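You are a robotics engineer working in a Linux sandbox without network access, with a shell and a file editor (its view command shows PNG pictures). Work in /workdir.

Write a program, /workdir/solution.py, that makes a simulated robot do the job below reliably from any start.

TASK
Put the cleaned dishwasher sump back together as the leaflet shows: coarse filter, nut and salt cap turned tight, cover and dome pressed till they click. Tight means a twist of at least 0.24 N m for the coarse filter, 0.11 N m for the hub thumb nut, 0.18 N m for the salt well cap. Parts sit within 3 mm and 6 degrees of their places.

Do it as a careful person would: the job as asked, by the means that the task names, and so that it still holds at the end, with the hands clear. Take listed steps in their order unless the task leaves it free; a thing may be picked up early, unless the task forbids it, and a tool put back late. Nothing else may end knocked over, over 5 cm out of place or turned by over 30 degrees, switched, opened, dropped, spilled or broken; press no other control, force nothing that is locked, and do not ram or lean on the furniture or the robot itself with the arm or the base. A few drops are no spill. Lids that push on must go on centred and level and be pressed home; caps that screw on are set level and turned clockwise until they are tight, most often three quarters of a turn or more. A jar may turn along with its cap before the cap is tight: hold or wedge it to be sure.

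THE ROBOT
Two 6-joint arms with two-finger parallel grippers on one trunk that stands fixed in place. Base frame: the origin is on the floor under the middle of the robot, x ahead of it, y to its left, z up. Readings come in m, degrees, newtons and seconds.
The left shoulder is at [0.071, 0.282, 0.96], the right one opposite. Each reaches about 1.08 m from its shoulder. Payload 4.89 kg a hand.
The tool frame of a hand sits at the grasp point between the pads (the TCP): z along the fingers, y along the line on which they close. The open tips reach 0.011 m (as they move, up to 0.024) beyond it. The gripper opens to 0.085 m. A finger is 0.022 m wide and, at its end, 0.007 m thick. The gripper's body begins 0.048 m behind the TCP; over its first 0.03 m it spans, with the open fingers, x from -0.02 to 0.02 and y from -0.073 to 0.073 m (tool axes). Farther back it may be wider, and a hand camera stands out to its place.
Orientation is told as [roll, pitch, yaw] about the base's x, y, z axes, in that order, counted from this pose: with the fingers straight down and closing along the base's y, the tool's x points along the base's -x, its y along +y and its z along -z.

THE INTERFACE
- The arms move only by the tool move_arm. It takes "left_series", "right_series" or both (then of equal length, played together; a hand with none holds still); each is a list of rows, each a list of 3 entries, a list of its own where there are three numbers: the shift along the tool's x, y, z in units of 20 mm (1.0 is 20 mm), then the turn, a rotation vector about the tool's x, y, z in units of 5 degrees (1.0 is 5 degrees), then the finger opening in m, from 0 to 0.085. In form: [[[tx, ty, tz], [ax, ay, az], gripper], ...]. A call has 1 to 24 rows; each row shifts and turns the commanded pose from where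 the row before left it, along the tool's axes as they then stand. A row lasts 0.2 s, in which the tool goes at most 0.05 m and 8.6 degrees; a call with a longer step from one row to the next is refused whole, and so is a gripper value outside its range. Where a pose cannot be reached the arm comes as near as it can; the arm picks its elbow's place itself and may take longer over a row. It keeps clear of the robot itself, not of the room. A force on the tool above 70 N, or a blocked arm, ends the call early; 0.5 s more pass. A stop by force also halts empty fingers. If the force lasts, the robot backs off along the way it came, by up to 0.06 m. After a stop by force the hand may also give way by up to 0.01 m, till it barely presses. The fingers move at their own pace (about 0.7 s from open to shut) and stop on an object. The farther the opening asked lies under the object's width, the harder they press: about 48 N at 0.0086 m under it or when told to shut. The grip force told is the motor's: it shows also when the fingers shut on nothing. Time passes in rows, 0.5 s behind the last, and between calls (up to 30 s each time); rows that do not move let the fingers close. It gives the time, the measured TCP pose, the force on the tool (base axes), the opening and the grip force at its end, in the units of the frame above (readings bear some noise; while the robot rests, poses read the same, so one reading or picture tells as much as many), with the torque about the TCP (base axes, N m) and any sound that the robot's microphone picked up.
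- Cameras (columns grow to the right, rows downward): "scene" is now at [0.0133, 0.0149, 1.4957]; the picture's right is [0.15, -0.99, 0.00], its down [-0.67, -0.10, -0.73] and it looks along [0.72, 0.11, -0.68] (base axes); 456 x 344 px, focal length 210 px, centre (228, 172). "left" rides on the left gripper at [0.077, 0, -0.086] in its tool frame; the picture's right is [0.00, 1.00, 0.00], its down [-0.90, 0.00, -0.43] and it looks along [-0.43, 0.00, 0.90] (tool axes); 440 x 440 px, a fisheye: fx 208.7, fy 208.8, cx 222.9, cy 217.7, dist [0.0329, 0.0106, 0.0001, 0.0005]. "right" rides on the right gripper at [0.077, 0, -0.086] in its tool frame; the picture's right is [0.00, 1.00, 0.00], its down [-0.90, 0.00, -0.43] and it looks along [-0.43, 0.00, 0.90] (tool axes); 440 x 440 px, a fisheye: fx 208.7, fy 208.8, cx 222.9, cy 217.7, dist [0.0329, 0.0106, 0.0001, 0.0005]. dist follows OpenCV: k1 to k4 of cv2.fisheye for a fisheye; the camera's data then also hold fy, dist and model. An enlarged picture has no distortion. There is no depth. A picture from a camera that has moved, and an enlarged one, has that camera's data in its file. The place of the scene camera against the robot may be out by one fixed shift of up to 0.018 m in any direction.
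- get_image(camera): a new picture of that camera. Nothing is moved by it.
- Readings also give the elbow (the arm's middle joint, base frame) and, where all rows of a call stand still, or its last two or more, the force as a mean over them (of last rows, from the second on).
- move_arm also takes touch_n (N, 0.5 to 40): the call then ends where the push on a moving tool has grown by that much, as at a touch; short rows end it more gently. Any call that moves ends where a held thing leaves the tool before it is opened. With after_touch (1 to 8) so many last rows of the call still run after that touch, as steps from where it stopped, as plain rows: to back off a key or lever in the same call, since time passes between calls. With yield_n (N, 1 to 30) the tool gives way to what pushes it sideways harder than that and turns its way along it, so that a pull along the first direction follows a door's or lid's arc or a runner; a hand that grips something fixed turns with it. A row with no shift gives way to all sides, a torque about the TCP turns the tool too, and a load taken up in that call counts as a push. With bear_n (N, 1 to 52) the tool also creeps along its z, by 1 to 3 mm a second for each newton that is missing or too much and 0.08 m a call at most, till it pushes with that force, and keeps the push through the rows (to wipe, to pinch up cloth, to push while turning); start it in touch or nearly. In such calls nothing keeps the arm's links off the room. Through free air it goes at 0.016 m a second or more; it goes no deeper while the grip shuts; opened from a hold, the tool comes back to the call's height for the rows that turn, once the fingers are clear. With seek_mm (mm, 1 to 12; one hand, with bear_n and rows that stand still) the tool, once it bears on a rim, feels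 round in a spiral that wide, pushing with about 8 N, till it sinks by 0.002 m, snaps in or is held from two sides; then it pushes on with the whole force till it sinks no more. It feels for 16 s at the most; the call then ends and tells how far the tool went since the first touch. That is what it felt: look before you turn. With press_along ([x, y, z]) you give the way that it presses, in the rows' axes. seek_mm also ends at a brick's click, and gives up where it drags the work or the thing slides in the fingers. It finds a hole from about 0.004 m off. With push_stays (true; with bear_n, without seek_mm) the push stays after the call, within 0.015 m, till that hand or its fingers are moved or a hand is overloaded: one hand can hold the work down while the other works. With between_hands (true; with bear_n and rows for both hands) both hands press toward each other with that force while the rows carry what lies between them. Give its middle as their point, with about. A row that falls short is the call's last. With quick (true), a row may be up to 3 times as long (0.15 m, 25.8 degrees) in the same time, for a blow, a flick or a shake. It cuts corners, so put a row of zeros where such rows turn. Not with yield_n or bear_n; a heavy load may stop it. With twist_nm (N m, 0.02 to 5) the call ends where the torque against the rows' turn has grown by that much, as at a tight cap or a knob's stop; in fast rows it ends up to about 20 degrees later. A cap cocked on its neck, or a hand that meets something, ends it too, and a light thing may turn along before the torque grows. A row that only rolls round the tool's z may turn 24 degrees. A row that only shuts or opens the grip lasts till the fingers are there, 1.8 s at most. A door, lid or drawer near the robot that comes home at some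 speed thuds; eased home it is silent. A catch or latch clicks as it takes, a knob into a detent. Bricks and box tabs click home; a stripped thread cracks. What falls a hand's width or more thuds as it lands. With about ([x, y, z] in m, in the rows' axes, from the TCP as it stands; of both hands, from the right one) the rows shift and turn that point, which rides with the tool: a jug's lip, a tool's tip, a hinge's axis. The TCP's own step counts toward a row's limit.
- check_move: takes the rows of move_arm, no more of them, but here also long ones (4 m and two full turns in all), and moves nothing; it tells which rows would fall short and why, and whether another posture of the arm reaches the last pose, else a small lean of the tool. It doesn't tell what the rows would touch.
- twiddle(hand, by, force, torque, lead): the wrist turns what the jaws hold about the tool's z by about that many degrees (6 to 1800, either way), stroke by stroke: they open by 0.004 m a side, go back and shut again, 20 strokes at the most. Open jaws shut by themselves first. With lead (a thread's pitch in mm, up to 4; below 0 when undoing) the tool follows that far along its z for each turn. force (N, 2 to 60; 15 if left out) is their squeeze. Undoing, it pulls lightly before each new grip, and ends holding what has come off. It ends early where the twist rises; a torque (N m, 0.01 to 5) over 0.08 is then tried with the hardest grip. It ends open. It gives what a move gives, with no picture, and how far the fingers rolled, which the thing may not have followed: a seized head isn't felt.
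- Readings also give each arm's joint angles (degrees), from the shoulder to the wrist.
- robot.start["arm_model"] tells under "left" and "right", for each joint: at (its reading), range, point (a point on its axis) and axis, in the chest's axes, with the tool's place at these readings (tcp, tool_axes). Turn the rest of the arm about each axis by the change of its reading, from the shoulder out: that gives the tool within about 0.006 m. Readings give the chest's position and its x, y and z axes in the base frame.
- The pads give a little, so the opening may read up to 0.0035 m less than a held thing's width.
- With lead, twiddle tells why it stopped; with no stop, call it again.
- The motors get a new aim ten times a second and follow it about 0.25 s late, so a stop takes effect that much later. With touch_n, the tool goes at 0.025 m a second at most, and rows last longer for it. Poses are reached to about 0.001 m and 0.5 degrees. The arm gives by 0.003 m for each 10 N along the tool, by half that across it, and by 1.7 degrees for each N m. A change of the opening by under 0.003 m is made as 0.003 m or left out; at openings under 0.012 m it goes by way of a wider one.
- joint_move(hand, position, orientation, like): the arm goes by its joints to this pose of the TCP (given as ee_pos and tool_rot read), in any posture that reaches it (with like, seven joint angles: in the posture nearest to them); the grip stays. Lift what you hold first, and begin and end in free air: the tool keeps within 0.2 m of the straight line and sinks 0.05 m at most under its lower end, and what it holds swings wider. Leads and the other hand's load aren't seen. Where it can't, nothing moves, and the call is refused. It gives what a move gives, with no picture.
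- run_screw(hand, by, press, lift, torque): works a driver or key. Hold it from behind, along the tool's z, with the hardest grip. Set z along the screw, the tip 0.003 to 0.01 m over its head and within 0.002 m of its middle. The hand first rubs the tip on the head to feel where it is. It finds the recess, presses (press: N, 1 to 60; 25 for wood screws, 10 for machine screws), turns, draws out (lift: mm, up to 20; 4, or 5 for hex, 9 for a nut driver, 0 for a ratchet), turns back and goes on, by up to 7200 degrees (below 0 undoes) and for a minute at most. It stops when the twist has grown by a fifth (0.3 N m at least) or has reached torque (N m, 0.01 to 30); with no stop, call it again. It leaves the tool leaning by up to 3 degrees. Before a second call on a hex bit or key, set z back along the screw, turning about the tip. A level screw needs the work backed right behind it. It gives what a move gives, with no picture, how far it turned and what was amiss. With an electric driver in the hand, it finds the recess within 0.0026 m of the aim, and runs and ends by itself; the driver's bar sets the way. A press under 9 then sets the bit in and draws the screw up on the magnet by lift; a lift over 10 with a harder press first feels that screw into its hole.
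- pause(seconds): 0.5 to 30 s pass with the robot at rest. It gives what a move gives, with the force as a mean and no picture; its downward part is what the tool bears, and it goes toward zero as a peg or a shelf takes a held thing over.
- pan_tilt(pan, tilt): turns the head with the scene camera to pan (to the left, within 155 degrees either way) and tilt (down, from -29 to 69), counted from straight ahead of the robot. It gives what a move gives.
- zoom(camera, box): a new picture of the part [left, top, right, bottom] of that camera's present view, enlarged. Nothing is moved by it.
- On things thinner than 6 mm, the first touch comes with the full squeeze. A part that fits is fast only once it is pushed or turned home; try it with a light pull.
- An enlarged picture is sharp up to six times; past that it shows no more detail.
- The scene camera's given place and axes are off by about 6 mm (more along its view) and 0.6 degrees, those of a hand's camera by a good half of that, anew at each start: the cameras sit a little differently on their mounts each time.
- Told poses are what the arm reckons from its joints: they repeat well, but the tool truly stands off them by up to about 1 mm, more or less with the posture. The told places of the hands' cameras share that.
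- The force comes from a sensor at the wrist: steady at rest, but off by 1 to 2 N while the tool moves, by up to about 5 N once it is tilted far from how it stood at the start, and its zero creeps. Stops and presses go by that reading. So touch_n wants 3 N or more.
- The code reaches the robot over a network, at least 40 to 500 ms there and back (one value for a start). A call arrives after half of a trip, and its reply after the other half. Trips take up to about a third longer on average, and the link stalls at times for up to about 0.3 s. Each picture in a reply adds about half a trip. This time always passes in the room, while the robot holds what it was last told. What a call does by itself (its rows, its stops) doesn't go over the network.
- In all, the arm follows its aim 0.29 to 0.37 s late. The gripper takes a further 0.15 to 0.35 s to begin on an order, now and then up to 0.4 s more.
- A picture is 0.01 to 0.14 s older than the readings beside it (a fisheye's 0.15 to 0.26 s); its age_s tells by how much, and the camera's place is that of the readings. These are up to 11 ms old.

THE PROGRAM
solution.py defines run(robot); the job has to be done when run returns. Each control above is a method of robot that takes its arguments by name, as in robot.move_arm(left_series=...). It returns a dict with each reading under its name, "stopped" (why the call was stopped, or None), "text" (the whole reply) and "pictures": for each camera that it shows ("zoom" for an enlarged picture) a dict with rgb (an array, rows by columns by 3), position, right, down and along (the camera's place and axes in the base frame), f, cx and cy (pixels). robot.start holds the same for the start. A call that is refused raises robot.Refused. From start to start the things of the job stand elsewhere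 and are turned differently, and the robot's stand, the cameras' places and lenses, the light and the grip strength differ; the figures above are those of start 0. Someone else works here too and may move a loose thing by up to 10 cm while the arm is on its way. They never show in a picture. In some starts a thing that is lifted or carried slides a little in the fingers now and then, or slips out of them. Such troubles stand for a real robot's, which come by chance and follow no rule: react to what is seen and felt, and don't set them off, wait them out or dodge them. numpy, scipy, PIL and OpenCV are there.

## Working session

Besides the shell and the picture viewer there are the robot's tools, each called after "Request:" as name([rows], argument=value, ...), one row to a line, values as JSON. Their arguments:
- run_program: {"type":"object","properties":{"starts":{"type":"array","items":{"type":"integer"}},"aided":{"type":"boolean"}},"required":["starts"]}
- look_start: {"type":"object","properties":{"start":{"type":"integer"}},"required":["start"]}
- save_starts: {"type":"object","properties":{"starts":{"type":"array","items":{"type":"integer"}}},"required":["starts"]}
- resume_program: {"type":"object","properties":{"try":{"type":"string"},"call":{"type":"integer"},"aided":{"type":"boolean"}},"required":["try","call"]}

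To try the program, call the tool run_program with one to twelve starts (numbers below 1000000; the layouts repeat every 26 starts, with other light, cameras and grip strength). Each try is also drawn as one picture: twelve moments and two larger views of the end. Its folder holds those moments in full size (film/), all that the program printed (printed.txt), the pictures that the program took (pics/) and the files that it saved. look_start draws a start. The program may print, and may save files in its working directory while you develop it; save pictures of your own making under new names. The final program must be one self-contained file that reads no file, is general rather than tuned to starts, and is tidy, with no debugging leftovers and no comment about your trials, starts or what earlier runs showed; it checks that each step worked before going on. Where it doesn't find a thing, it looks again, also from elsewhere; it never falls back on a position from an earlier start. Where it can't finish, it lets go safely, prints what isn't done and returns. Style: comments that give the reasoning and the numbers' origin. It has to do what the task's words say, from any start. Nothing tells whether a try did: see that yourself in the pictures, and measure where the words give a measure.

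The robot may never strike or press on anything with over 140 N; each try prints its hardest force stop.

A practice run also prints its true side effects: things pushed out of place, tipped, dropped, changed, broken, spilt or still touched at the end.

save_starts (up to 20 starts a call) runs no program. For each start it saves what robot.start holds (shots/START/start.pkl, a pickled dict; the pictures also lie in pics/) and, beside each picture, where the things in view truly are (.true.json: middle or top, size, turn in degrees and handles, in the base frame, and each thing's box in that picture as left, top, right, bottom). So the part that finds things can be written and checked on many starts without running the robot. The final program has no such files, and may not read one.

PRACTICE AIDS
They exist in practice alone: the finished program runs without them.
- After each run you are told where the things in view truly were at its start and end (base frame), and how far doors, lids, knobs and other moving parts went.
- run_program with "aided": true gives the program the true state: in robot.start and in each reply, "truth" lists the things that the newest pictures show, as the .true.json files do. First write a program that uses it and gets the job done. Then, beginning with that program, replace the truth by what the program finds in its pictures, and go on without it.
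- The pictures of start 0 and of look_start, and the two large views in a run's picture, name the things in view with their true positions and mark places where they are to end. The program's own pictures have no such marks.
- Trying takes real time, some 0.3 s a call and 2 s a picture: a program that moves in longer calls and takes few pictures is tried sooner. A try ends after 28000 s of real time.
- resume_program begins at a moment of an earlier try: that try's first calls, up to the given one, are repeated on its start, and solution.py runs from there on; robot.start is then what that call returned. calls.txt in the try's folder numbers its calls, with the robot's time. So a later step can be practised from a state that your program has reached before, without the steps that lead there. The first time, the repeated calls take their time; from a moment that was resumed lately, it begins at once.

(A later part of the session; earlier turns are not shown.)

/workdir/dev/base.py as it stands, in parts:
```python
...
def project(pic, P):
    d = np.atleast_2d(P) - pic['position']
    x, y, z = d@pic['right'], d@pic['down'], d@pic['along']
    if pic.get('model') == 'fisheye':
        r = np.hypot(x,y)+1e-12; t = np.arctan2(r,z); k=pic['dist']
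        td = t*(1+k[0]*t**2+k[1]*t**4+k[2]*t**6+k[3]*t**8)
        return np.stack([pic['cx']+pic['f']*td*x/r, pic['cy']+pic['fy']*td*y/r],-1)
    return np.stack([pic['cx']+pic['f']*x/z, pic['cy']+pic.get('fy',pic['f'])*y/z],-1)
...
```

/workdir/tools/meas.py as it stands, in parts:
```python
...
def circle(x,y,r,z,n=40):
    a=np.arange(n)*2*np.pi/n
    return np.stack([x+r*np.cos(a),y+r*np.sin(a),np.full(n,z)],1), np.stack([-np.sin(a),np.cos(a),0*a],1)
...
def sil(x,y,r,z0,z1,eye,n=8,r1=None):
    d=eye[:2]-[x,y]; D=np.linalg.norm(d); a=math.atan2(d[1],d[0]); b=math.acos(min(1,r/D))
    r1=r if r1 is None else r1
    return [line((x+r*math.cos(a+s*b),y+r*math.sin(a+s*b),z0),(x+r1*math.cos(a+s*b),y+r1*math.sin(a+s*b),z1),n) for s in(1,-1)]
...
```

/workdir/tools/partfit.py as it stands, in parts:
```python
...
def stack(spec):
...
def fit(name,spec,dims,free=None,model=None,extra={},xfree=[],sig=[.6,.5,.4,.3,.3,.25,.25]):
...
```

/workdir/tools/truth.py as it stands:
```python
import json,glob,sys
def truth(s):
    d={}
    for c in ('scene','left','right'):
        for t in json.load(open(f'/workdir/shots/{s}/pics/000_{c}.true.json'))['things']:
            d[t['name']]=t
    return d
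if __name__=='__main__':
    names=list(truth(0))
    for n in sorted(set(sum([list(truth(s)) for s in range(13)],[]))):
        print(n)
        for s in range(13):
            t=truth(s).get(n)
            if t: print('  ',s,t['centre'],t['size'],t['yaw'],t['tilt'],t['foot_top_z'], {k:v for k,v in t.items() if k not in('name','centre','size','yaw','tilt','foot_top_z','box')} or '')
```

```bash
cd /workdir/tools; sed -n 1,40p panfit.py | cut -c1-220; cat > partfit3.py <<'E'
from partfit import *
def m(p,eye):
    return [circle(0,0,p['rt'],p['ht'],80),circle(0,0,p['r0'],0,60)]+sil(0,0,p['r0'],0,p['ht']-.003,eye),[('T',0,0,0,p['r0'],0,p['ht']-.003),('T',0,0,0,p['rt'],0,p['ht'])]
for n,d in (('pump cover',dict(r0=19.5,rt=19,ht=15)),('float dome',dict(r0=22.2,rt=21.7,ht=28.5)),('hub thumb nut',dict(r0=15.5,rt=14.5,ht=18.5)),('salt well cap',dict(r0=28.6,rt=27.5,ht=19))):
    fit(n,None,d,model=m,sig=[.3,.25,.2,.2,.15,.15,.15])
import cv2
rows=[]
for n,i in (('pump cover',2),('float dome',1),('hub thumb nut',1),('salt well cap',0)):
    v=[v for v in D if v['tag']==n][i]; rows.append(v['rgb'][70:370,70:370,::-1])
cv2.imwrite('/workdir/view/a.png',cv2.resize(np.vstack([np.hstack(rows[:2]),np.hstack(rows[2:])]),None,fx=1.5,fy=1.5,interpolation=cv2.INTER_CUBIC))
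E
python partfit3.py
cat > col.py <<'E'
import sys,pickle,numpy as np; sys.path.insert(0,'/workdir/tools')
from truth import truth
exec(open('/workdir/dev/base.py').read())
out={}
for s in range(13):
    S=pickle.load(open(f'/workdir/shots/{s}/start.pkl','rb')); t=truth(s)
    for c in('left','right'):
        pic=S['pictures'][c]; im=np.log(pic['rgb'].astype(float)+8)
        def col(P):
            uv=np.round(project(pic,np.array(P))-.5).astype(int); uv=uv[np.all((uv>20)&(uv<420),1)]
            if len(uv)==0: return None
            x=np.median(im[uv[:,1],uv[:,0]],0); return np.array([x[0]-x[1],x[2]-x[1],x.mean()])
        pc=np.array(t['sump pan']['centre']); g=np.random.default_rng(0).uniform(-1,1,(200,3))
        pan=col(pc+g*[.09,.13,0]); b=col(np.r_[pc[:2],.749]+np.c_[g[:,0]*.17-.03,np.sign(g[:,1])*.2+g[:,1]*.15,0*g[:,0]])
        print(s,c,'pan',pan.round(2),'board',b.round(2),'diff',(b-pan).round(2))
E
python col.py
```

```text
from meas import *
D=[v for i,v in enumerate(pickle.load(open('/workdir/runs/009_start4/views.pkl','rb'))) if i<36 or 56<=i<92]
par=dict(X=835,Y=30,Z=749,yaw=0,deck=58,rim=66,hx=148,hy=108,th=3,wx0=-122.5,wx1=26,wy0=-92.5,wy1=-3,floor=32,
 px=-84,py=-48,pro=17,pri=14,pz=35,pb=24,fx=-16.3,fy=-48,fr=26,fb=15,sx=99,sy=-50,sro=23.5,sri=19,sz=73,hbx=0,hby=42,hr=15,hz=92,hp=8,hpz=126,hpt=6,
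 flx=101,fly=58,flo=19,fli=17,flz=61,flp=3.5,flpz=83,dx=-125,dy=87,dro=15,dri=11.5,dz=73,db=55)
par={k:v*1e-3 for k,v in par.items()}
LEVEL=[0]
def model(p,eye):
    g=type('o',(),p)
    E=rect(g.wx0,g.wx1,g.wy0,g.wy1,g.deck)
    E+=[circle(g.sx,g.sy,g.sro,g.sz),circle(g.sx,g.sy,g.sri,g.sz),circle(g.fx,g.fy,g.fr,g.floor),circle(g.dx,g.dy,g.dri,g.dz),circle(g.hbx,g.hby,g.hpt,g.hpz)]+sil(g.hbx,g.hby,g.hp,g.hz,g.hpz-.003,eye)
    if LEVEL[0]>0:
        E+=rect(-g.hx,g.hx,-g.hy,g.hy,g.rim,40)+rect(-g.hx+g.th,g.hx-g.th,-g.hy+g.th,g.hy-g.th,g.rim,40)+rect(-g.hx+g.th,g.hx-g.th,-g.hy+g.th,g.hy-g.th,g.deck,40)+rect(g.wx0,g.wx1,g.wy0,g.wy1,g.floor)
        E+=[circle(g.px,g.py,g.pro,g.pz),circle(g.px,g.py,g.pri,g.pz),circle(g.px,g.py,g.pri,g.pb),circle(g.fx,g.fy,g.fr,g.fb)]
        E+=[circle(g.hbx,g.hby,g.hr,g.hz),circle(g.hbx,g.hby,g.hp,g.hz),circle(g.hbx,g.hby,g.hpt,g.hpz)]+sil(g.hbx,g.hby,g.hp,g.hz,g.hpz-.003,eye)+sil(g.hbx,g.hby,g.hr,g.deck,g.hz,eye)
        E+=[circle(g.flx,g.fly,g.flo,g.flz),circle(g.flx,g.fly,g.fli,g.flz),circle(g.flx,g.fly,g.flp,g.flpz,16)]+sil(g.flx,g.fly,g.flp,g.deck,g.flpz,eye)
        E+=[circle(g.dx,g.dy,g.dro,g.dz),circle(g.dx,g.dy,g.dri,g.dz),circle(g.dx,g.dy,g.dri,g.db)]
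    S=[('B',-g.hx,g.hx,-g.hy,g.hy,0,g.rim),('b',-g.hx+g.th,g.hx-g.th,-g.hy+g.th,g.hy-g.th,g.deck,1),('b',g.wx0,g.wx1,g.wy0,g.wy1,g.floor,1),
       ('T',g.px,g.py,0,g.pro,0,g.pz),('t',g.px,g.py,0,g.pri,g.pb,1),('t',g.fx,g.fy,0,g.fr,g.fb,1),('T',g.sx,g.sy,g.sri,g.sro,0,g.sz),
       ('T',g.hbx,g.hby,0,g.hr,0,g.hz),('T',g.hbx,g.hby,0,g.hp,0,g.hpz-.002),('T',g.flx,g.fly,g.fli,g.flo,0,g.flz),('T',g.flx,g.fly,0,g.flp,0,g.flpz),('T',g.dx,g.dy,0,g.dro,0,g.dz),('t',g.dx,g.dy,0,g.dri,g.db,1)]
    return E,S
def pose(p,v): return Rot.from_euler('z',p['yaw']-np.pi/2).as_matrix(), np.array([p['X'],p['Y'],p['Z']])
if __name__=='__main__':
    F=Fit(D,model,par,pose)
    cal=[f'{s}{i}' for s in('left','right') for i in range(6)]
    F.run(cal+['X','Y','Z','yaw'],[3,3,2,2,1.5])
    F.run(cal+['wx0','wx1','wy0','wy1','deck','sx','sy','sro','sri','sz','fx','fy','fr','floor','yaw'],[1.5,1,1,.7,.7,.5,.5])
    F.report(); pickle.dump(F.par,open('/tmp/pan0.pkl','wb'))
    LEVEL[0]=1; F.show(list(range(0,7))+[14]+list(range(7,14))+[21])
pump cover sg 0.15 n 502 meanW 0.784 rms 0.37 step 0.010
{'X': 896.02, 'Y': 412.75, 'Z': 748.4, 'r0': 19.65, 'rt': 18.67, 'ht': 15.16}
float dome sg 0.15 n 488 meanW 0.787 rms 0.24 step 0.008
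{'X': 750.27, 'Y': -74.22, 'Z': 748.4, 'r0': 22.32, 'rt': 21.32, 'ht': 28.58}
hub thumb nut sg 0.15 n 508 meanW 0.763 rms 0.39 step 0.036
{'X': 717.55, 'Y': -141.31, 'Z': 748.4, 'r0': 16.02, 'rt': 15.09, 'ht': 17.8}
salt well cap sg 0.15 n 492 meanW 0.760 rms 0.38 step 0.017
{'X': 865.47, 'Y': -243.19, 'Z': 748.4, 'r0': 29.02, 'rt': 28.09, 'ht': 18.84}
0 left pan [-0.04  0.08  4.35] board [ 0.05 -0.1   4.83] diff [ 0.09 -0.18  0.48]
0 right pan [-0.1   0.11  4.2 ] board [ 0.03 -0.09  4.87] diff [ 0.13 -0.2   0.68]
1 left pan [0.05 0.05 4.46] board [ 0.18 -0.16  4.56] diff [ 0.14 -0.21  0.1 ]
1 right pan [0.02 0.06 3.86] board [ 0.11 -0.1   4.48] diff [ 0.09 -0.16  0.62]
2 left pan [-0.05  0.03  3.49] board [ 0.04 -0.1   4.5 ] diff [ 0.09 -0.13  1.01]
2 right pan [-0.04  0.03  4.47] board [ 0.08 -0.18  4.5 ] diff [ 0.12 -0.21  0.03]
3 left pan [-0.06  0.12  4.35] board [ 0.07 -0.06  4.54] diff [ 0.13 -0.18  0.19]
3 right pan [-0.05  0.1   4.19] board [ 0.06 -0.1   4.64] diff [ 0.11 -0.2   0.45]
4 left pan [0.   0.01 4.7 ] board [ 0.1  -0.17  4.99] diff [ 0.1  -0.18  0.29]
4 right pan [0.03 0.01 4.52] board [ 0.13 -0.19  5.04] diff [ 0.1  -0.2   0.52]
5 left pan [-0.01  0.08  4.87] board [ 0.11 -0.11  4.78] diff [ 0.12 -0.19 -0.09]
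5 right pan [-0.02  0.09  3.99] board [ 0.07 -0.09  4.89] diff [ 0.09 -0.18  0.89]
6 left pan [-0.05  0.1   4.22] board [ 0.09 -0.1   4.54] diff [ 0.14 -0.2   0.32]
6 right pan [-0.07  0.13  4.59] board [ 0.04 -0.09  4.51] diff [ 0.12 -0.22 -0.09]
7 left pan [0.03 0.03 4.1 ] board [ 0.11 -0.17  4.89] diff [ 0.07 -0.2   0.78]
7 right pan [0.02 0.01 3.98] board [ 0.1  -0.19  4.99] diff [ 0.08 -0.2   1.01]
8 left pan [0.01 0.07 4.09] board [ 0.08 -0.09  4.94] diff [ 0.07 -0.16  0.85]
8 right pan [-0.03  0.03  4.25] board [ 0.08 -0.15  4.97] diff [ 0.1  -0.18  0.72]
9 left pan [0.   0.04 3.93] board [ 0.11 -0.15  4.65] diff [ 0.11 -0.19  0.71]
9 right pan [-0.01  0.06  4.34] board [ 0.09 -0.14  4.79] diff [ 0.09 -0.2   0.45]
10 left pan [-0.02  0.08  4.47] board [ 0.09 -0.15  4.79] diff [ 0.12 -0.23  0.32]
10 right pan [-0.01  0.04  4.18] board [ 0.09 -0.11  4.8 ] diff [ 0.09 -0.15  0.61]
11 left pan [-0.03  0.1   5.01] board [ 0.06 -0.07  4.83] diff [ 0.09 -0.17 -0.18]
11 right pan [-0.04  0.12  4.77] board [ 0.07 -0.06  5.05] diff [ 0.11 -0.18  0.28]
12 left pan [-0.04  0.09  4.22] board [ 0.1  -0.11  4.73] diff [ 0.14 -0.2   0.51]
12 right pan [-0.03  0.11  3.83] board [ 0.05 -0.1   4.57] diff [ 0.09 -0.2   0.74]
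```

View /workdir/view/a.png

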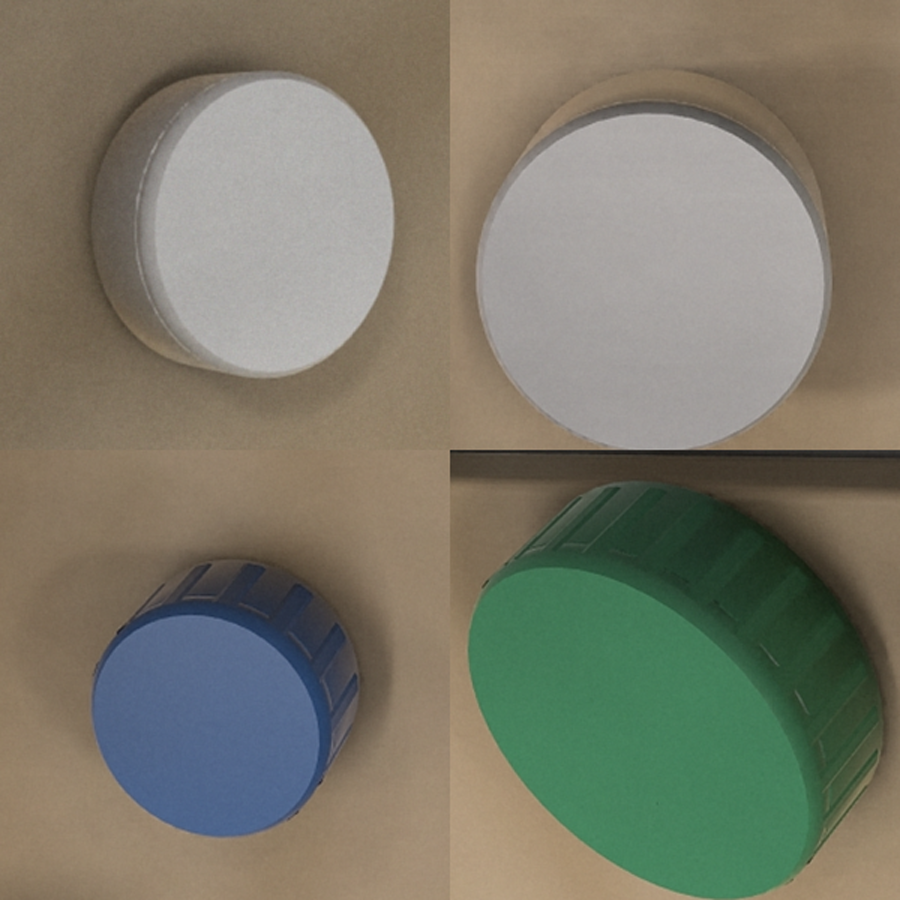

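```bash
mkdir -p /workdir/src; cd /workdir/src; cat > a_geometry.py <<'E'
"""Puts the dishwasher sump back together in the leaflet's order.

Every thing has a small model (tubes and boxes, measured from enlarged
pictures). The models are found in the hand cameras' pictures by their edges
and colours, and they also serve to keep hands and arms off the room. For each
part the program looks, plans a grasp that works both where the part lies and
at its seat (setting it down in between if there is none), looks at the part in
the fingers and at the pan, feels the part home, and looks at the result.

Poses are 4 x 4 matrices in the base frame, in metres; most helpers also take
whole arrays of them. Models are written in millimetres, angles in degrees.
"""
import itertools
import math
from dataclasses import dataclass

import cv2
import numpy as np
from scipy.spatial.transform import Rotation

MM = 1e-3
UP = np.array([0.0, 0.0, 1.0])
RANDOM = np.random.default_rng(0)


class Trouble(Exception):
    """A step did not work out; whoever catches this looks again or gives up."""


# ------------------------------------------------------------------ geometry

def frame(rotation=np.eye(3), position=np.zeros(3)):
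    rotation, position = np.asarray(rotation), np.asarray(position)
    pose = np.zeros(np.broadcast_shapes(rotation.shape[:-2], position.shape[:-1]) + (4, 4))
    pose[..., :3, :3], pose[..., :3, 3], pose[..., 3, 3] = rotation, position, 1
    return pose


def shift(x=0.0, y=0.0, z=0.0):
    return frame(position=np.stack(np.broadcast_arrays(x, y, z), -1))


def turn(axis, degrees):
    """A turn about the x, y or z axis."""
    angle = np.radians(degrees)
    i, j = {"x": (1, 2), "y": (2, 0), "z": (0, 1)}[axis]
    pose = np.tile(np.eye(4), np.shape(angle) + (1, 1))
    pose[..., i, i] = pose[..., j, j] = np.cos(angle)
    pose[..., j, i], pose[..., i, j] = np.sin(angle), -np.sin(angle)
    return pose


def inverse(pose):
    back = np.swapaxes(pose[..., :3, :3], -1, -2)
    return frame(back, -(back @ pose[..., :3, 3:])[..., 0])


def apply(pose, points):
    return points @ np.swapaxes(pose[..., :3, :3], -1, -2) + pose[..., None, :3, 3]


def nudged(pose, step):
    """The pose shifted by step[:3] and turned about its origin by step[3:] (radians, base axes)."""
    step = np.asarray(step, float)
    turned = Rotation.from_rotvec(step[..., 3:].reshape(-1, 3)).as_matrix().reshape(step.shape[:-1] + (3, 3))
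    return frame(turned @ pose[..., :3, :3], pose[..., :3, 3] + step[..., :3])


def offset(start, end):
    """The step that nudges start onto end."""
    return np.r_[end[:3, 3] - start[:3, 3], Rotation.from_matrix(end[:3, :3] @ start[:3, :3].T).as_rotvec()]


def raised(pose, height):
    return shift(z=height) @ pose


def unit(vector):
    return vector / (np.linalg.norm(vector, axis=-1, keepdims=True) + 1e-12)


def angle_between(a, b):
    return np.degrees(np.arccos(np.clip(np.sum(unit(a) * unit(b), -1), -1, 1)))


def tilt(pose):
    return angle_between(pose[..., :3, 2], UP)


def heading(pose):
    return math.degrees(math.atan2(pose[1, 0] - pose[0, 1], pose[0, 0] + pose[1, 1]))


def wrap(degrees):
    return (degrees + 180) % 360 - 180


def combine(*pose_sets):
    """Every product of one pose from each set, as one flat array."""
    poses = np.eye(4)[None]
    for others in pose_sets:
        poses = (poses[:, None] @ np.reshape(others, (1, -1, 4, 4))).reshape(-1, 4, 4)
    return poses


def grid(half_x, half_y, step):
    """Level shifts that cover a rectangle round the origin."""
    x, y = (np.arange(-round(half / step), round(half / step) + 1) * step for half in (half_x, half_y))
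    return shift(*np.meshgrid(x, y)).reshape(-1, 4, 4)


# -------------------------------------------------------------------- shapes

class Shape:
    """Upright tubes and boxes, added or cut away in turn, with the edges that pictures show of them.

    An edge's weight says how surely it shows. Top edges always do; upright
    faces mirror the board at a grazing view, so their edges count for less.
    """

    def __init__(self, spacing=2.5):
        self.spacing = spacing      # mm between edge points
        self.solids = []            # (is cut away, is a box, numbers in metres)
        self.walls = []             # round walls, whose outline depends on the view
        self.edges = np.zeros((0, 4, 3))  # point, tangent and the normals of the two faces
        self.weights = np.zeros(0)
        self.low, self.high = np.full(3, np.inf), np.full(3, -np.inf)

    def _edge(self, weight, points, *directions):
        if weight:
            self.edges = np.r_[self.edges, np.stack(np.broadcast_arrays(points * MM, *directions), 1)]
            self.weights = np.r_[self.weights, np.full(len(points), weight)]

    def _solid(self, cut, is_box, numbers, low, high):
        self.solids.append((cut, is_box, np.array(numbers, float) * MM))
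        if not cut:
            self.low = np.minimum(self.low, np.array(low) * MM)
            self.high = np.maximum(self.high, np.array(high) * MM)

    def circle(self, radius, z, weight, at=(0, 0), outward=1, upward=1):
        angles = np.linspace(0, 2 * np.pi, max(12, round(2 * np.pi * radius / self.spacing)), endpoint=False)
        out = np.stack([np.cos(angles), np.sin(angles), 0 * angles], 1)
        self._edge(weight, out * radius + [*at, z], np.cross(UP, out), outward * out, upward * UP)
        return self

    def line(self, start, end, weight, normal, other=UP):
        along = np.subtract(end, start)
        count = max(2, round(np.linalg.norm(along) / self.spacing))
        self._edge(weight, start + np.outer((np.arange(count) + 0.5) / count, along), unit(along), normal, other)
        return self

    def tube(self, radius, z0, z1, bore=0, at=(0, 0), top=1.0, side=0.5, foot=0.5, bevel=0):
        self._solid(False, False, [*at, bore, radius, z0, z1],
                    [at[0] - radius, at[1] - radius, z0], [at[0] + radius, at[1] + radius, z1])
        if side:
            self.walls.append((np.array([*at, radius, z0, z1 - bevel]) * MM, side))
        self.circle(radius - bevel, z1, top, at).circle(radius, z0, foot, at, upward=-1)
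        if bore:
            self.circle(bore, z1, top, at, outward=-1).circle(bore, z0, foot, at, outward=-1, upward=-1)
        return self

    def hole(self, radius, z0, z1, at=(0, 0), top=1.0, foot=0.5):
        self._solid(True, False, [*at, 0, radius, z0, z1 + 1], None, None)
        return self.circle(radius, z1, top, at, outward=-1).circle(radius, z0, foot, at, outward=-1, upward=-1)

    def box(self, x0, x1, y0, y1, z0, z1, top=0.0, side=0.0, foot=0.0, cut=False):
        self._solid(cut, True, [x0, y0, z0, x1, y1, z1 + 50 * cut], [x0, y0, z0], [x1, y1, z1])
        corners = [(x0, y0), (x1, y0), (x1, y1), (x0, y1)]
        normals = np.array([[0, -1, 0], [1, 0, 0], [0, 1, 0], [-1, 0, 0]]) * (-1 if cut else 1)
        for i in range(4):
            a, b = corners[i], corners[(i + 1) % 4]
            self.line((*a, z1), (*b, z1), top, normals[i])
            self.line((*a, z0), (*b, z0), foot, normals[i], -UP)
            self.line((*a, z0), (*a, z1), side, normals[i], normals[i - 1])
        return self

    @property
    def middle(self):
        return (self.low + self.high) / 2

    @property
    def radius(self):
        return np.linalg.norm(self.high - self.low) / 2

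    def distance(self, points):
        """Signed distance from the surface, in the shape's own frame."""
        result = np.full(points.shape[:-1], np.inf)
        for cut, is_box, n in self.solids:
            if is_box:
                a, b, c = (np.maximum(n[i] - points[..., i], points[..., i] - n[i + 3]) for i in range(3))
            else:
                r = np.hypot(points[..., 0] - n[0], points[..., 1] - n[1])
                a, b = r - n[3], n[2] - r if n[2] else r - n[3] - 1
                c = np.maximum(n[4] - points[..., 2], points[..., 2] - n[5])
            outside = np.sqrt(np.maximum(a, 0) ** 2 + np.maximum(b, 0) ** 2 + np.maximum(c, 0) ** 2)
            d = outside + np.minimum(np.maximum(np.maximum(a, b), c), 0)
            result = np.maximum(result, -d) if cut else np.minimum(result, d)
        return result

    def outline(self, eyes, every=1):
        """Edge points, tangents and weights as seen from each eye; what faces away weighs nothing."""
        edges = self.edges[::every]
        facing = (eyes @ edges[:, 2].T > np.sum(edges[:, 0] * edges[:, 2], 1)) \
            | (eyes @ edges[:, 3].T > np.sum(edges[:, 0] * edges[:, 3], 1))
        points = [np.broadcast_to(edges[:, 0], (len(eyes), len(edges), 3))]
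        tangents, weights = [edges[:, 1]], [facing * self.weights[::every]]
        for (x, y, radius, z0, z1), weight in self.walls:
            count = max(1, round((z1 - z0) / MM / self.spacing / every))
            dx, dy = eyes[:, :1] - x, eyes[:, 1:2] - y
            away = np.hypot(dx, dy)
            for sign in (1, -1):
                angle = np.arctan2(dy, dx) + sign * np.arccos(np.minimum(radius / (away + 1e-9), 1))
                z = z0 + (z1 - z0) * (np.arange(count) + 0.5) / count
                points.append(np.stack(np.broadcast_arrays(x + radius * np.cos(angle),
                                                           y + radius * np.sin(angle), z), -1))
                tangents.append(np.tile(UP, (count, 1)))
                # Seen nearly from above, a wall shrinks to nothing in the picture.
                weights.append(np.tile(weight * np.clip((away - radius) / np.linalg.norm(eyes, axis=1)[:, None],
                                                        0, 1), count))
        return np.concatenate(points, 1), np.concatenate(tangents), np.concatenate(weights, 1)


class Thing:
    """A shape with its pose (None while unknown) and the points at which its colour shows."""

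    def __init__(self, name, shape, pose=None, colour=None, core=None):
        self.name, self.shape, self.pose, self.colour, self.core = name, shape, pose, colour, core

    def centre(self, pose=None):
        return apply(self.pose if pose is None else pose, self.shape.middle[None])[..., 0, :]

    def distance(self, points, reach):
        """Distance of points in the base frame; those clearly beyond reach just get infinity."""
        own = apply(inverse(self.pose), points)
        near = np.max(np.maximum(self.shape.low - own, own - self.shape.high), -1) < reach
        result = np.full(near.shape, np.inf)
        if near.any():
            result[near] = self.shape.distance(own[near])
        return result


def ring_of_points(radius, z, count=8):
    return apply(turn("z", np.arange(count) * 360 / count), np.array([[radius, 0, z]]) * MM)[:, 0]
E
cat > b_models.py <<'E'


# -------------------------------------------------------------------- models
# All sizes come from fitting these shapes to enlarged pictures taken from
# several sides; they are good to about 0.2 mm. A model's origin is under its
# middle, on the face that it stands on.

DECK = 60.0
PUMP, FILTER, SALT = (-85.2, -47.1), (-18.1, -47.1), (95.1, -50.2)
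HUB, FLOAT, FEED = (-0.1, 45.0), (100.1, 60.1), (-126.3, 86.1)


def make_pan():
    shape = Shape(spacing=4)
    shape.box(-148.7, 148.7, -108.6, 108.6, 0, 65.5, top=0.7)
    shape.box(-146.2, 146.2, -106.1, 106.1, DECK, 65.5, top=0.7, foot=0.3, cut=True)
    shape.box(-125.1, 24.9, -92.2, -2.0, 35.5, DECK, top=1.0, foot=0.3, cut=True)
    shape.tube(15.6, 35.5, 39.8, at=PUMP, side=0, foot=0).hole(13.4, 24, 39.8, at=PUMP)
    shape.hole(26.5, 8, 35.5, at=FILTER)
    shape.tube(23.2, DECK, 80.1, bore=19.1, at=SALT, side=0, foot=0)
    shape.tube(13.8, DECK, 90.1, at=HUB, foot=0).tube(7.9, 90.1, 127.3, at=HUB, bevel=1.4)
    shape.tube(18.4, DECK, 63.9, bore=16.5, at=FLOAT, side=0, foot=0).tube(3.9, DECK, 83.1, at=FLOAT, foot=0)
    shape.tube(14.0, DECK, 78, at=FEED, side=0, foot=0).hole(11.0, DECK - 3, 78, at=FEED, foot=0)
    shape.box(-100, 100, 108, 134, 0, 45)   # somewhere here the drain stub stands out
    return Thing("sump pan", shape, colour="grey", core=apply(grid(0.12, 0.08, 0.08), np.array([[0, 0, 0.05]]))[:, 0])


def make_board():
    shape = Shape(spacing=15).box(-205, 205, -400, 400, -9, 0, top=1.0)
    core = np.array([[x, y, 0] for x in (-185, 0, 185) for y in (-380, -250, 250, 380)]) * MM
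    return Thing("board", shape, colour="wood", core=core)


@dataclass
class Grip:
    """Where a part may be held: two opposite faces, or a round wall, between heights z0 and z1 (mm)."""
    width: float
    z0: float
    z1: float
    at: tuple = (0, 0)
    spins: tuple = (0,)     # directions of the fingers that differ despite the part's symmetry


class Part(Thing):
    """A loose part, with its seat in the pan's frame and the way it is fastened there."""

    def __init__(self, name, colour, shape, core, grips, seat, entry, symmetry=24, lying=90,
                 reversible=False, drop=0, click=False, twist=0, thread=0):
        super().__init__(name, shape, colour=colour, core=core)
        self.grips = grips
        self.seat = shift(*np.array(seat) * MM)
        self.entry = entry * MM         # how far above its seat it first meets something
        self.spins = turn("z", np.arange(symmetry) * 360 / symmetry)
        self.round = symmetry > 2
        self.lying = lying              # its tilt when it lies on its side
        self.reversible = reversible    # the same either way up
        self.drop = drop * MM           # it is let go this far above its seat, where no finger fits lower
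        self.click, self.twist = click, twist
        self.thread = thread * MM       # how far it sinks while it is screwed on
        self.seated = False


def make_parts():
    """The parts in the order of the leaflet's steps."""
    def lid(radius, height):
        return Shape().tube(radius, 0, height, bevel=1)

    sieve = Shape(spacing=4).box(-79, 79, -49, 49, 6, 10, top=1.0).box(-73, 73, -43, 43, 0, 6)
    sieve.hole(27.2, -1, 10, at=(32, 0), foot=0).box(-25.2, -14.6, -15.4, 15.4, 10, 24.2, top=0.7, side=0.5)

    fine = Shape().tube(24.9, 0, 5, bore=22.3, top=0).tube(24.5, 5, 54.3, bore=23, top=0, side=0.3, foot=0)
    fine.tube(25.5, 54.3, 66.3, bore=23)

    # The grip fin may stand at any angle, so it is a plain drum without edges.
    coarse = Shape().tube(20.1, 0, 5.9, side=1, foot=1).tube(19.4, 5.9, 49.7, top=0, foot=0, side=1)
    coarse.tube(26, 49.7, 57.7, side=1, foot=1).tube(19, 57.7, 69.7, top=0, side=0, foot=0)

    spray = Shape(spacing=3).tube(20, 0, 15, bore=9, side=0, foot=0.2)
    for end in (1, -1):
        for x0, x1, half in ((15, 55, 14), (55, 113, 12.5)):
            spray.box(*sorted((end * x0, end * x1)), -half, half, 0, 11)
        for side in (1, -1):
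            spray.line((end * 24, side * 13.9, 10.9), (end * 100, side * 10.4, 10.9), 0.6, (0, side, 0))
        spray.line((end * 112.6, -5, 10.9), (end * 112.6, 5, 10.9), 0.6, (end, 0, 0))

    def along_x(xs, y, z):
        return np.array([[x, side * y, z] for x in xs for side in (1, -1)]) * MM

    return [
        Part("check valve", "red", Shape(spacing=2).tube(11.5, 0, 3, top=0.7).tube(5.6, 3, 20.7, foot=0),
             np.r_[ring_of_points(8, 2), ring_of_points(2, 17, 4)], [Grip(11.4, 8, 20.7)],
             (*PUMP, 24), entry=16, lying=108, drop=5),
        Part("pump cover", "white", lid(19.6, 15.2), np.r_[ring_of_points(15, 14), ring_of_points(4, 14, 4)],
             [Grip(39.2, 3, 14.5)], (*PUMP, 35.5), entry=10, click=True),
        Part("sump sieve", "steel", sieve, along_x((-70, -45, -5, 70), 40, 9),
             [Grip(10.6, 11, 24, (-20, 0), (90, 270)), Grip(30.8, 11, 24, (-20, 0), (0, 180))],
             (FILTER[0] - 32, FILTER[1], DECK - 6), entry=6, symmetry=1, lying=None),
        Part("fine filter", "white", fine, ring_of_points(24.2, 65, 12), [Grip(51, 52, 66)],
             (*FILTER, 8), entry=56),
        Part("coarse filter", "dark", coarse, np.r_[ring_of_points(21, 54), ring_of_points(12, 3, 4)],
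             [Grip(52.4, 49.7, 57.7)], (*FILTER, 24.5), entry=50, lying=83, twist=0.24, thread=6),
        Part("feed pipe", "grey", Shape().tube(8.9, 0, 19, top=0).tube(12, 19, 70.2, side=1).hole(6.1, 20, 70.2, foot=0),
             np.r_[ring_of_points(9, 69), ring_of_points(4, 50, 4)], [Grip(24, 52, 70)],
             (*FEED, DECK), entry=18),
        # The seal is soft, so it is taken by its wall; the inner finger stays above the neck.
        Part("salt seal", "dark", Shape().tube(28.9, 0, 8, bore=25.1), ring_of_points(27, 6, 12),
             [Grip(6.4, 0, 8, (0, 25.8), (0, 180))], (*SALT, DECK), entry=20, reversible=True, drop=19),
        Part("float", "orange", Shape().tube(15, 0, 15.7, bore=5.9), ring_of_points(11, 14), [Grip(30, 4, 15.7)],
             (*FLOAT, DECK), entry=23, reversible=True),
        Part("salt well cap", "green", lid(29, 18.8), ring_of_points(20, 17), [Grip(57.6, 3, 18)],
             (*SALT, 68), entry=12, twist=0.18, thread=6.5),
        Part("float dome", "white", lid(22.3, 28.6), np.r_[ring_of_points(18, 27), ring_of_points(4, 27, 4)],
             [Grip(44.6, 13, 27.5)], (*FLOAT, DECK), entry=23, click=True),
        Part("bearing ring", "yellow", Shape(spacing=2).tube(16, 0, 8.1, bore=9.6), ring_of_points(13, 7),
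             [Grip(32, 0, 8.1)], (*HUB, 90.1), entry=37, reversible=True),
        Part("spray arm", "steel", spray, along_x((-95, -60, -15, 15, 60, 95), 5, 10),
             [Grip(40, 2, 15, spins=(0, 12, 24, 156, 168))], (*HUB, 98.2), entry=29, symmetry=2, lying=None),
        Part("hub thumb nut", "blue", lid(16, 17.8), ring_of_points(10, 16), [Grip(31.5, 3, 17)],
             (*HUB, 114), entry=13, twist=0.11, thread=6),
    ]


TABLE_TOP = 0.74    # first guess for the search; the pan's fit then gives the board's true height
BOARD_TOP = TABLE_TOP + 9 * MM


def make_room(board):
    """The fixed things, measured against the middle of the board's top."""
    def block(name, pose, *limits):
        return Thing(name, Shape().box(*limits), pose)

    # The open panel over the left elbow: its lower front corner, the direction
    # of its lower edge, and its lean of 20 degrees toward the robot.
    panel = board @ shift(-0.556, 0.399, 0.623) @ turn("z", 155.8) @ turn("x", -20)
    return [block("table", board, -225, 500, -900, 650, -700, -9),
            block("leaflet", board, 245, 450, -300, 350, -9, 260),
            block("wall", board, -2000, 1000, 870, 1000, -800, 2000),
            block("panel", panel, 0, 940, -30, 0, 0, 640)]
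E
cd ..; python - <<'E'
exec(open('src/a_geometry.py').read()+open('src/b_models.py').read())
P=make_parts(); pan=make_pan()
for t in P+[pan,make_board()]: print(t.name,len(t.shape.edges),t.shape.low.round(3),t.shape.high.round(3))
print(make_room(shift(.82,.03,.749))[3].pose.round(3))
E
```

```text
check valve 90 [-0.012 -0.012  0.   ] [0.012 0.012 0.021]
pump cover 96 [-0.02 -0.02  0.  ] [0.02  0.02  0.015]
sump sieve 209 [-0.079 -0.049  0.   ] [0.079 0.049 0.024]
fine filter 363 [-0.026 -0.026  0.   ] [0.026 0.026 0.066]
coarse filter 232 [-0.026 -0.026  0.   ] [0.026 0.026 0.07 ]
feed pipe 97 [-0.012 -0.012  0.   ] [0.012 0.012 0.07 ]
salt seal 272 [-0.029 -0.029  0.   ] [0.029 0.029 0.008]
float 106 [-0.015 -0.015  0.   ] [0.015 0.015 0.016]
salt well cap 143 [-0.029 -0.029  0.   ] [0.029 0.029 0.019]
float dome 110 [-0.022 -0.022  0.   ] [0.022 0.022 0.029]
bearing ring 160 [-0.016 -0.016  0.   ] [0.016 0.016 0.008]
spray arm 228 [-0.113 -0.02   0.   ] [0.113 0.02  0.015]
hub thumb nut 78 [-0.016 -0.016  0.   ] [0.016 0.016 0.018]
sump pan 1373 [-0.149 -0.109  0.   ] [0.149 0.134 0.127]
board 160 [-0.205 -0.4   -0.009] [0.205 0.4   0.   ]
[[-0.912 -0.385 -0.14   0.264]
 [ 0.41  -0.857 -0.312  0.429]
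 [ 0.    -0.342  0.94   1.372]
 [ 0.     0.     0.     1.   ]]
```

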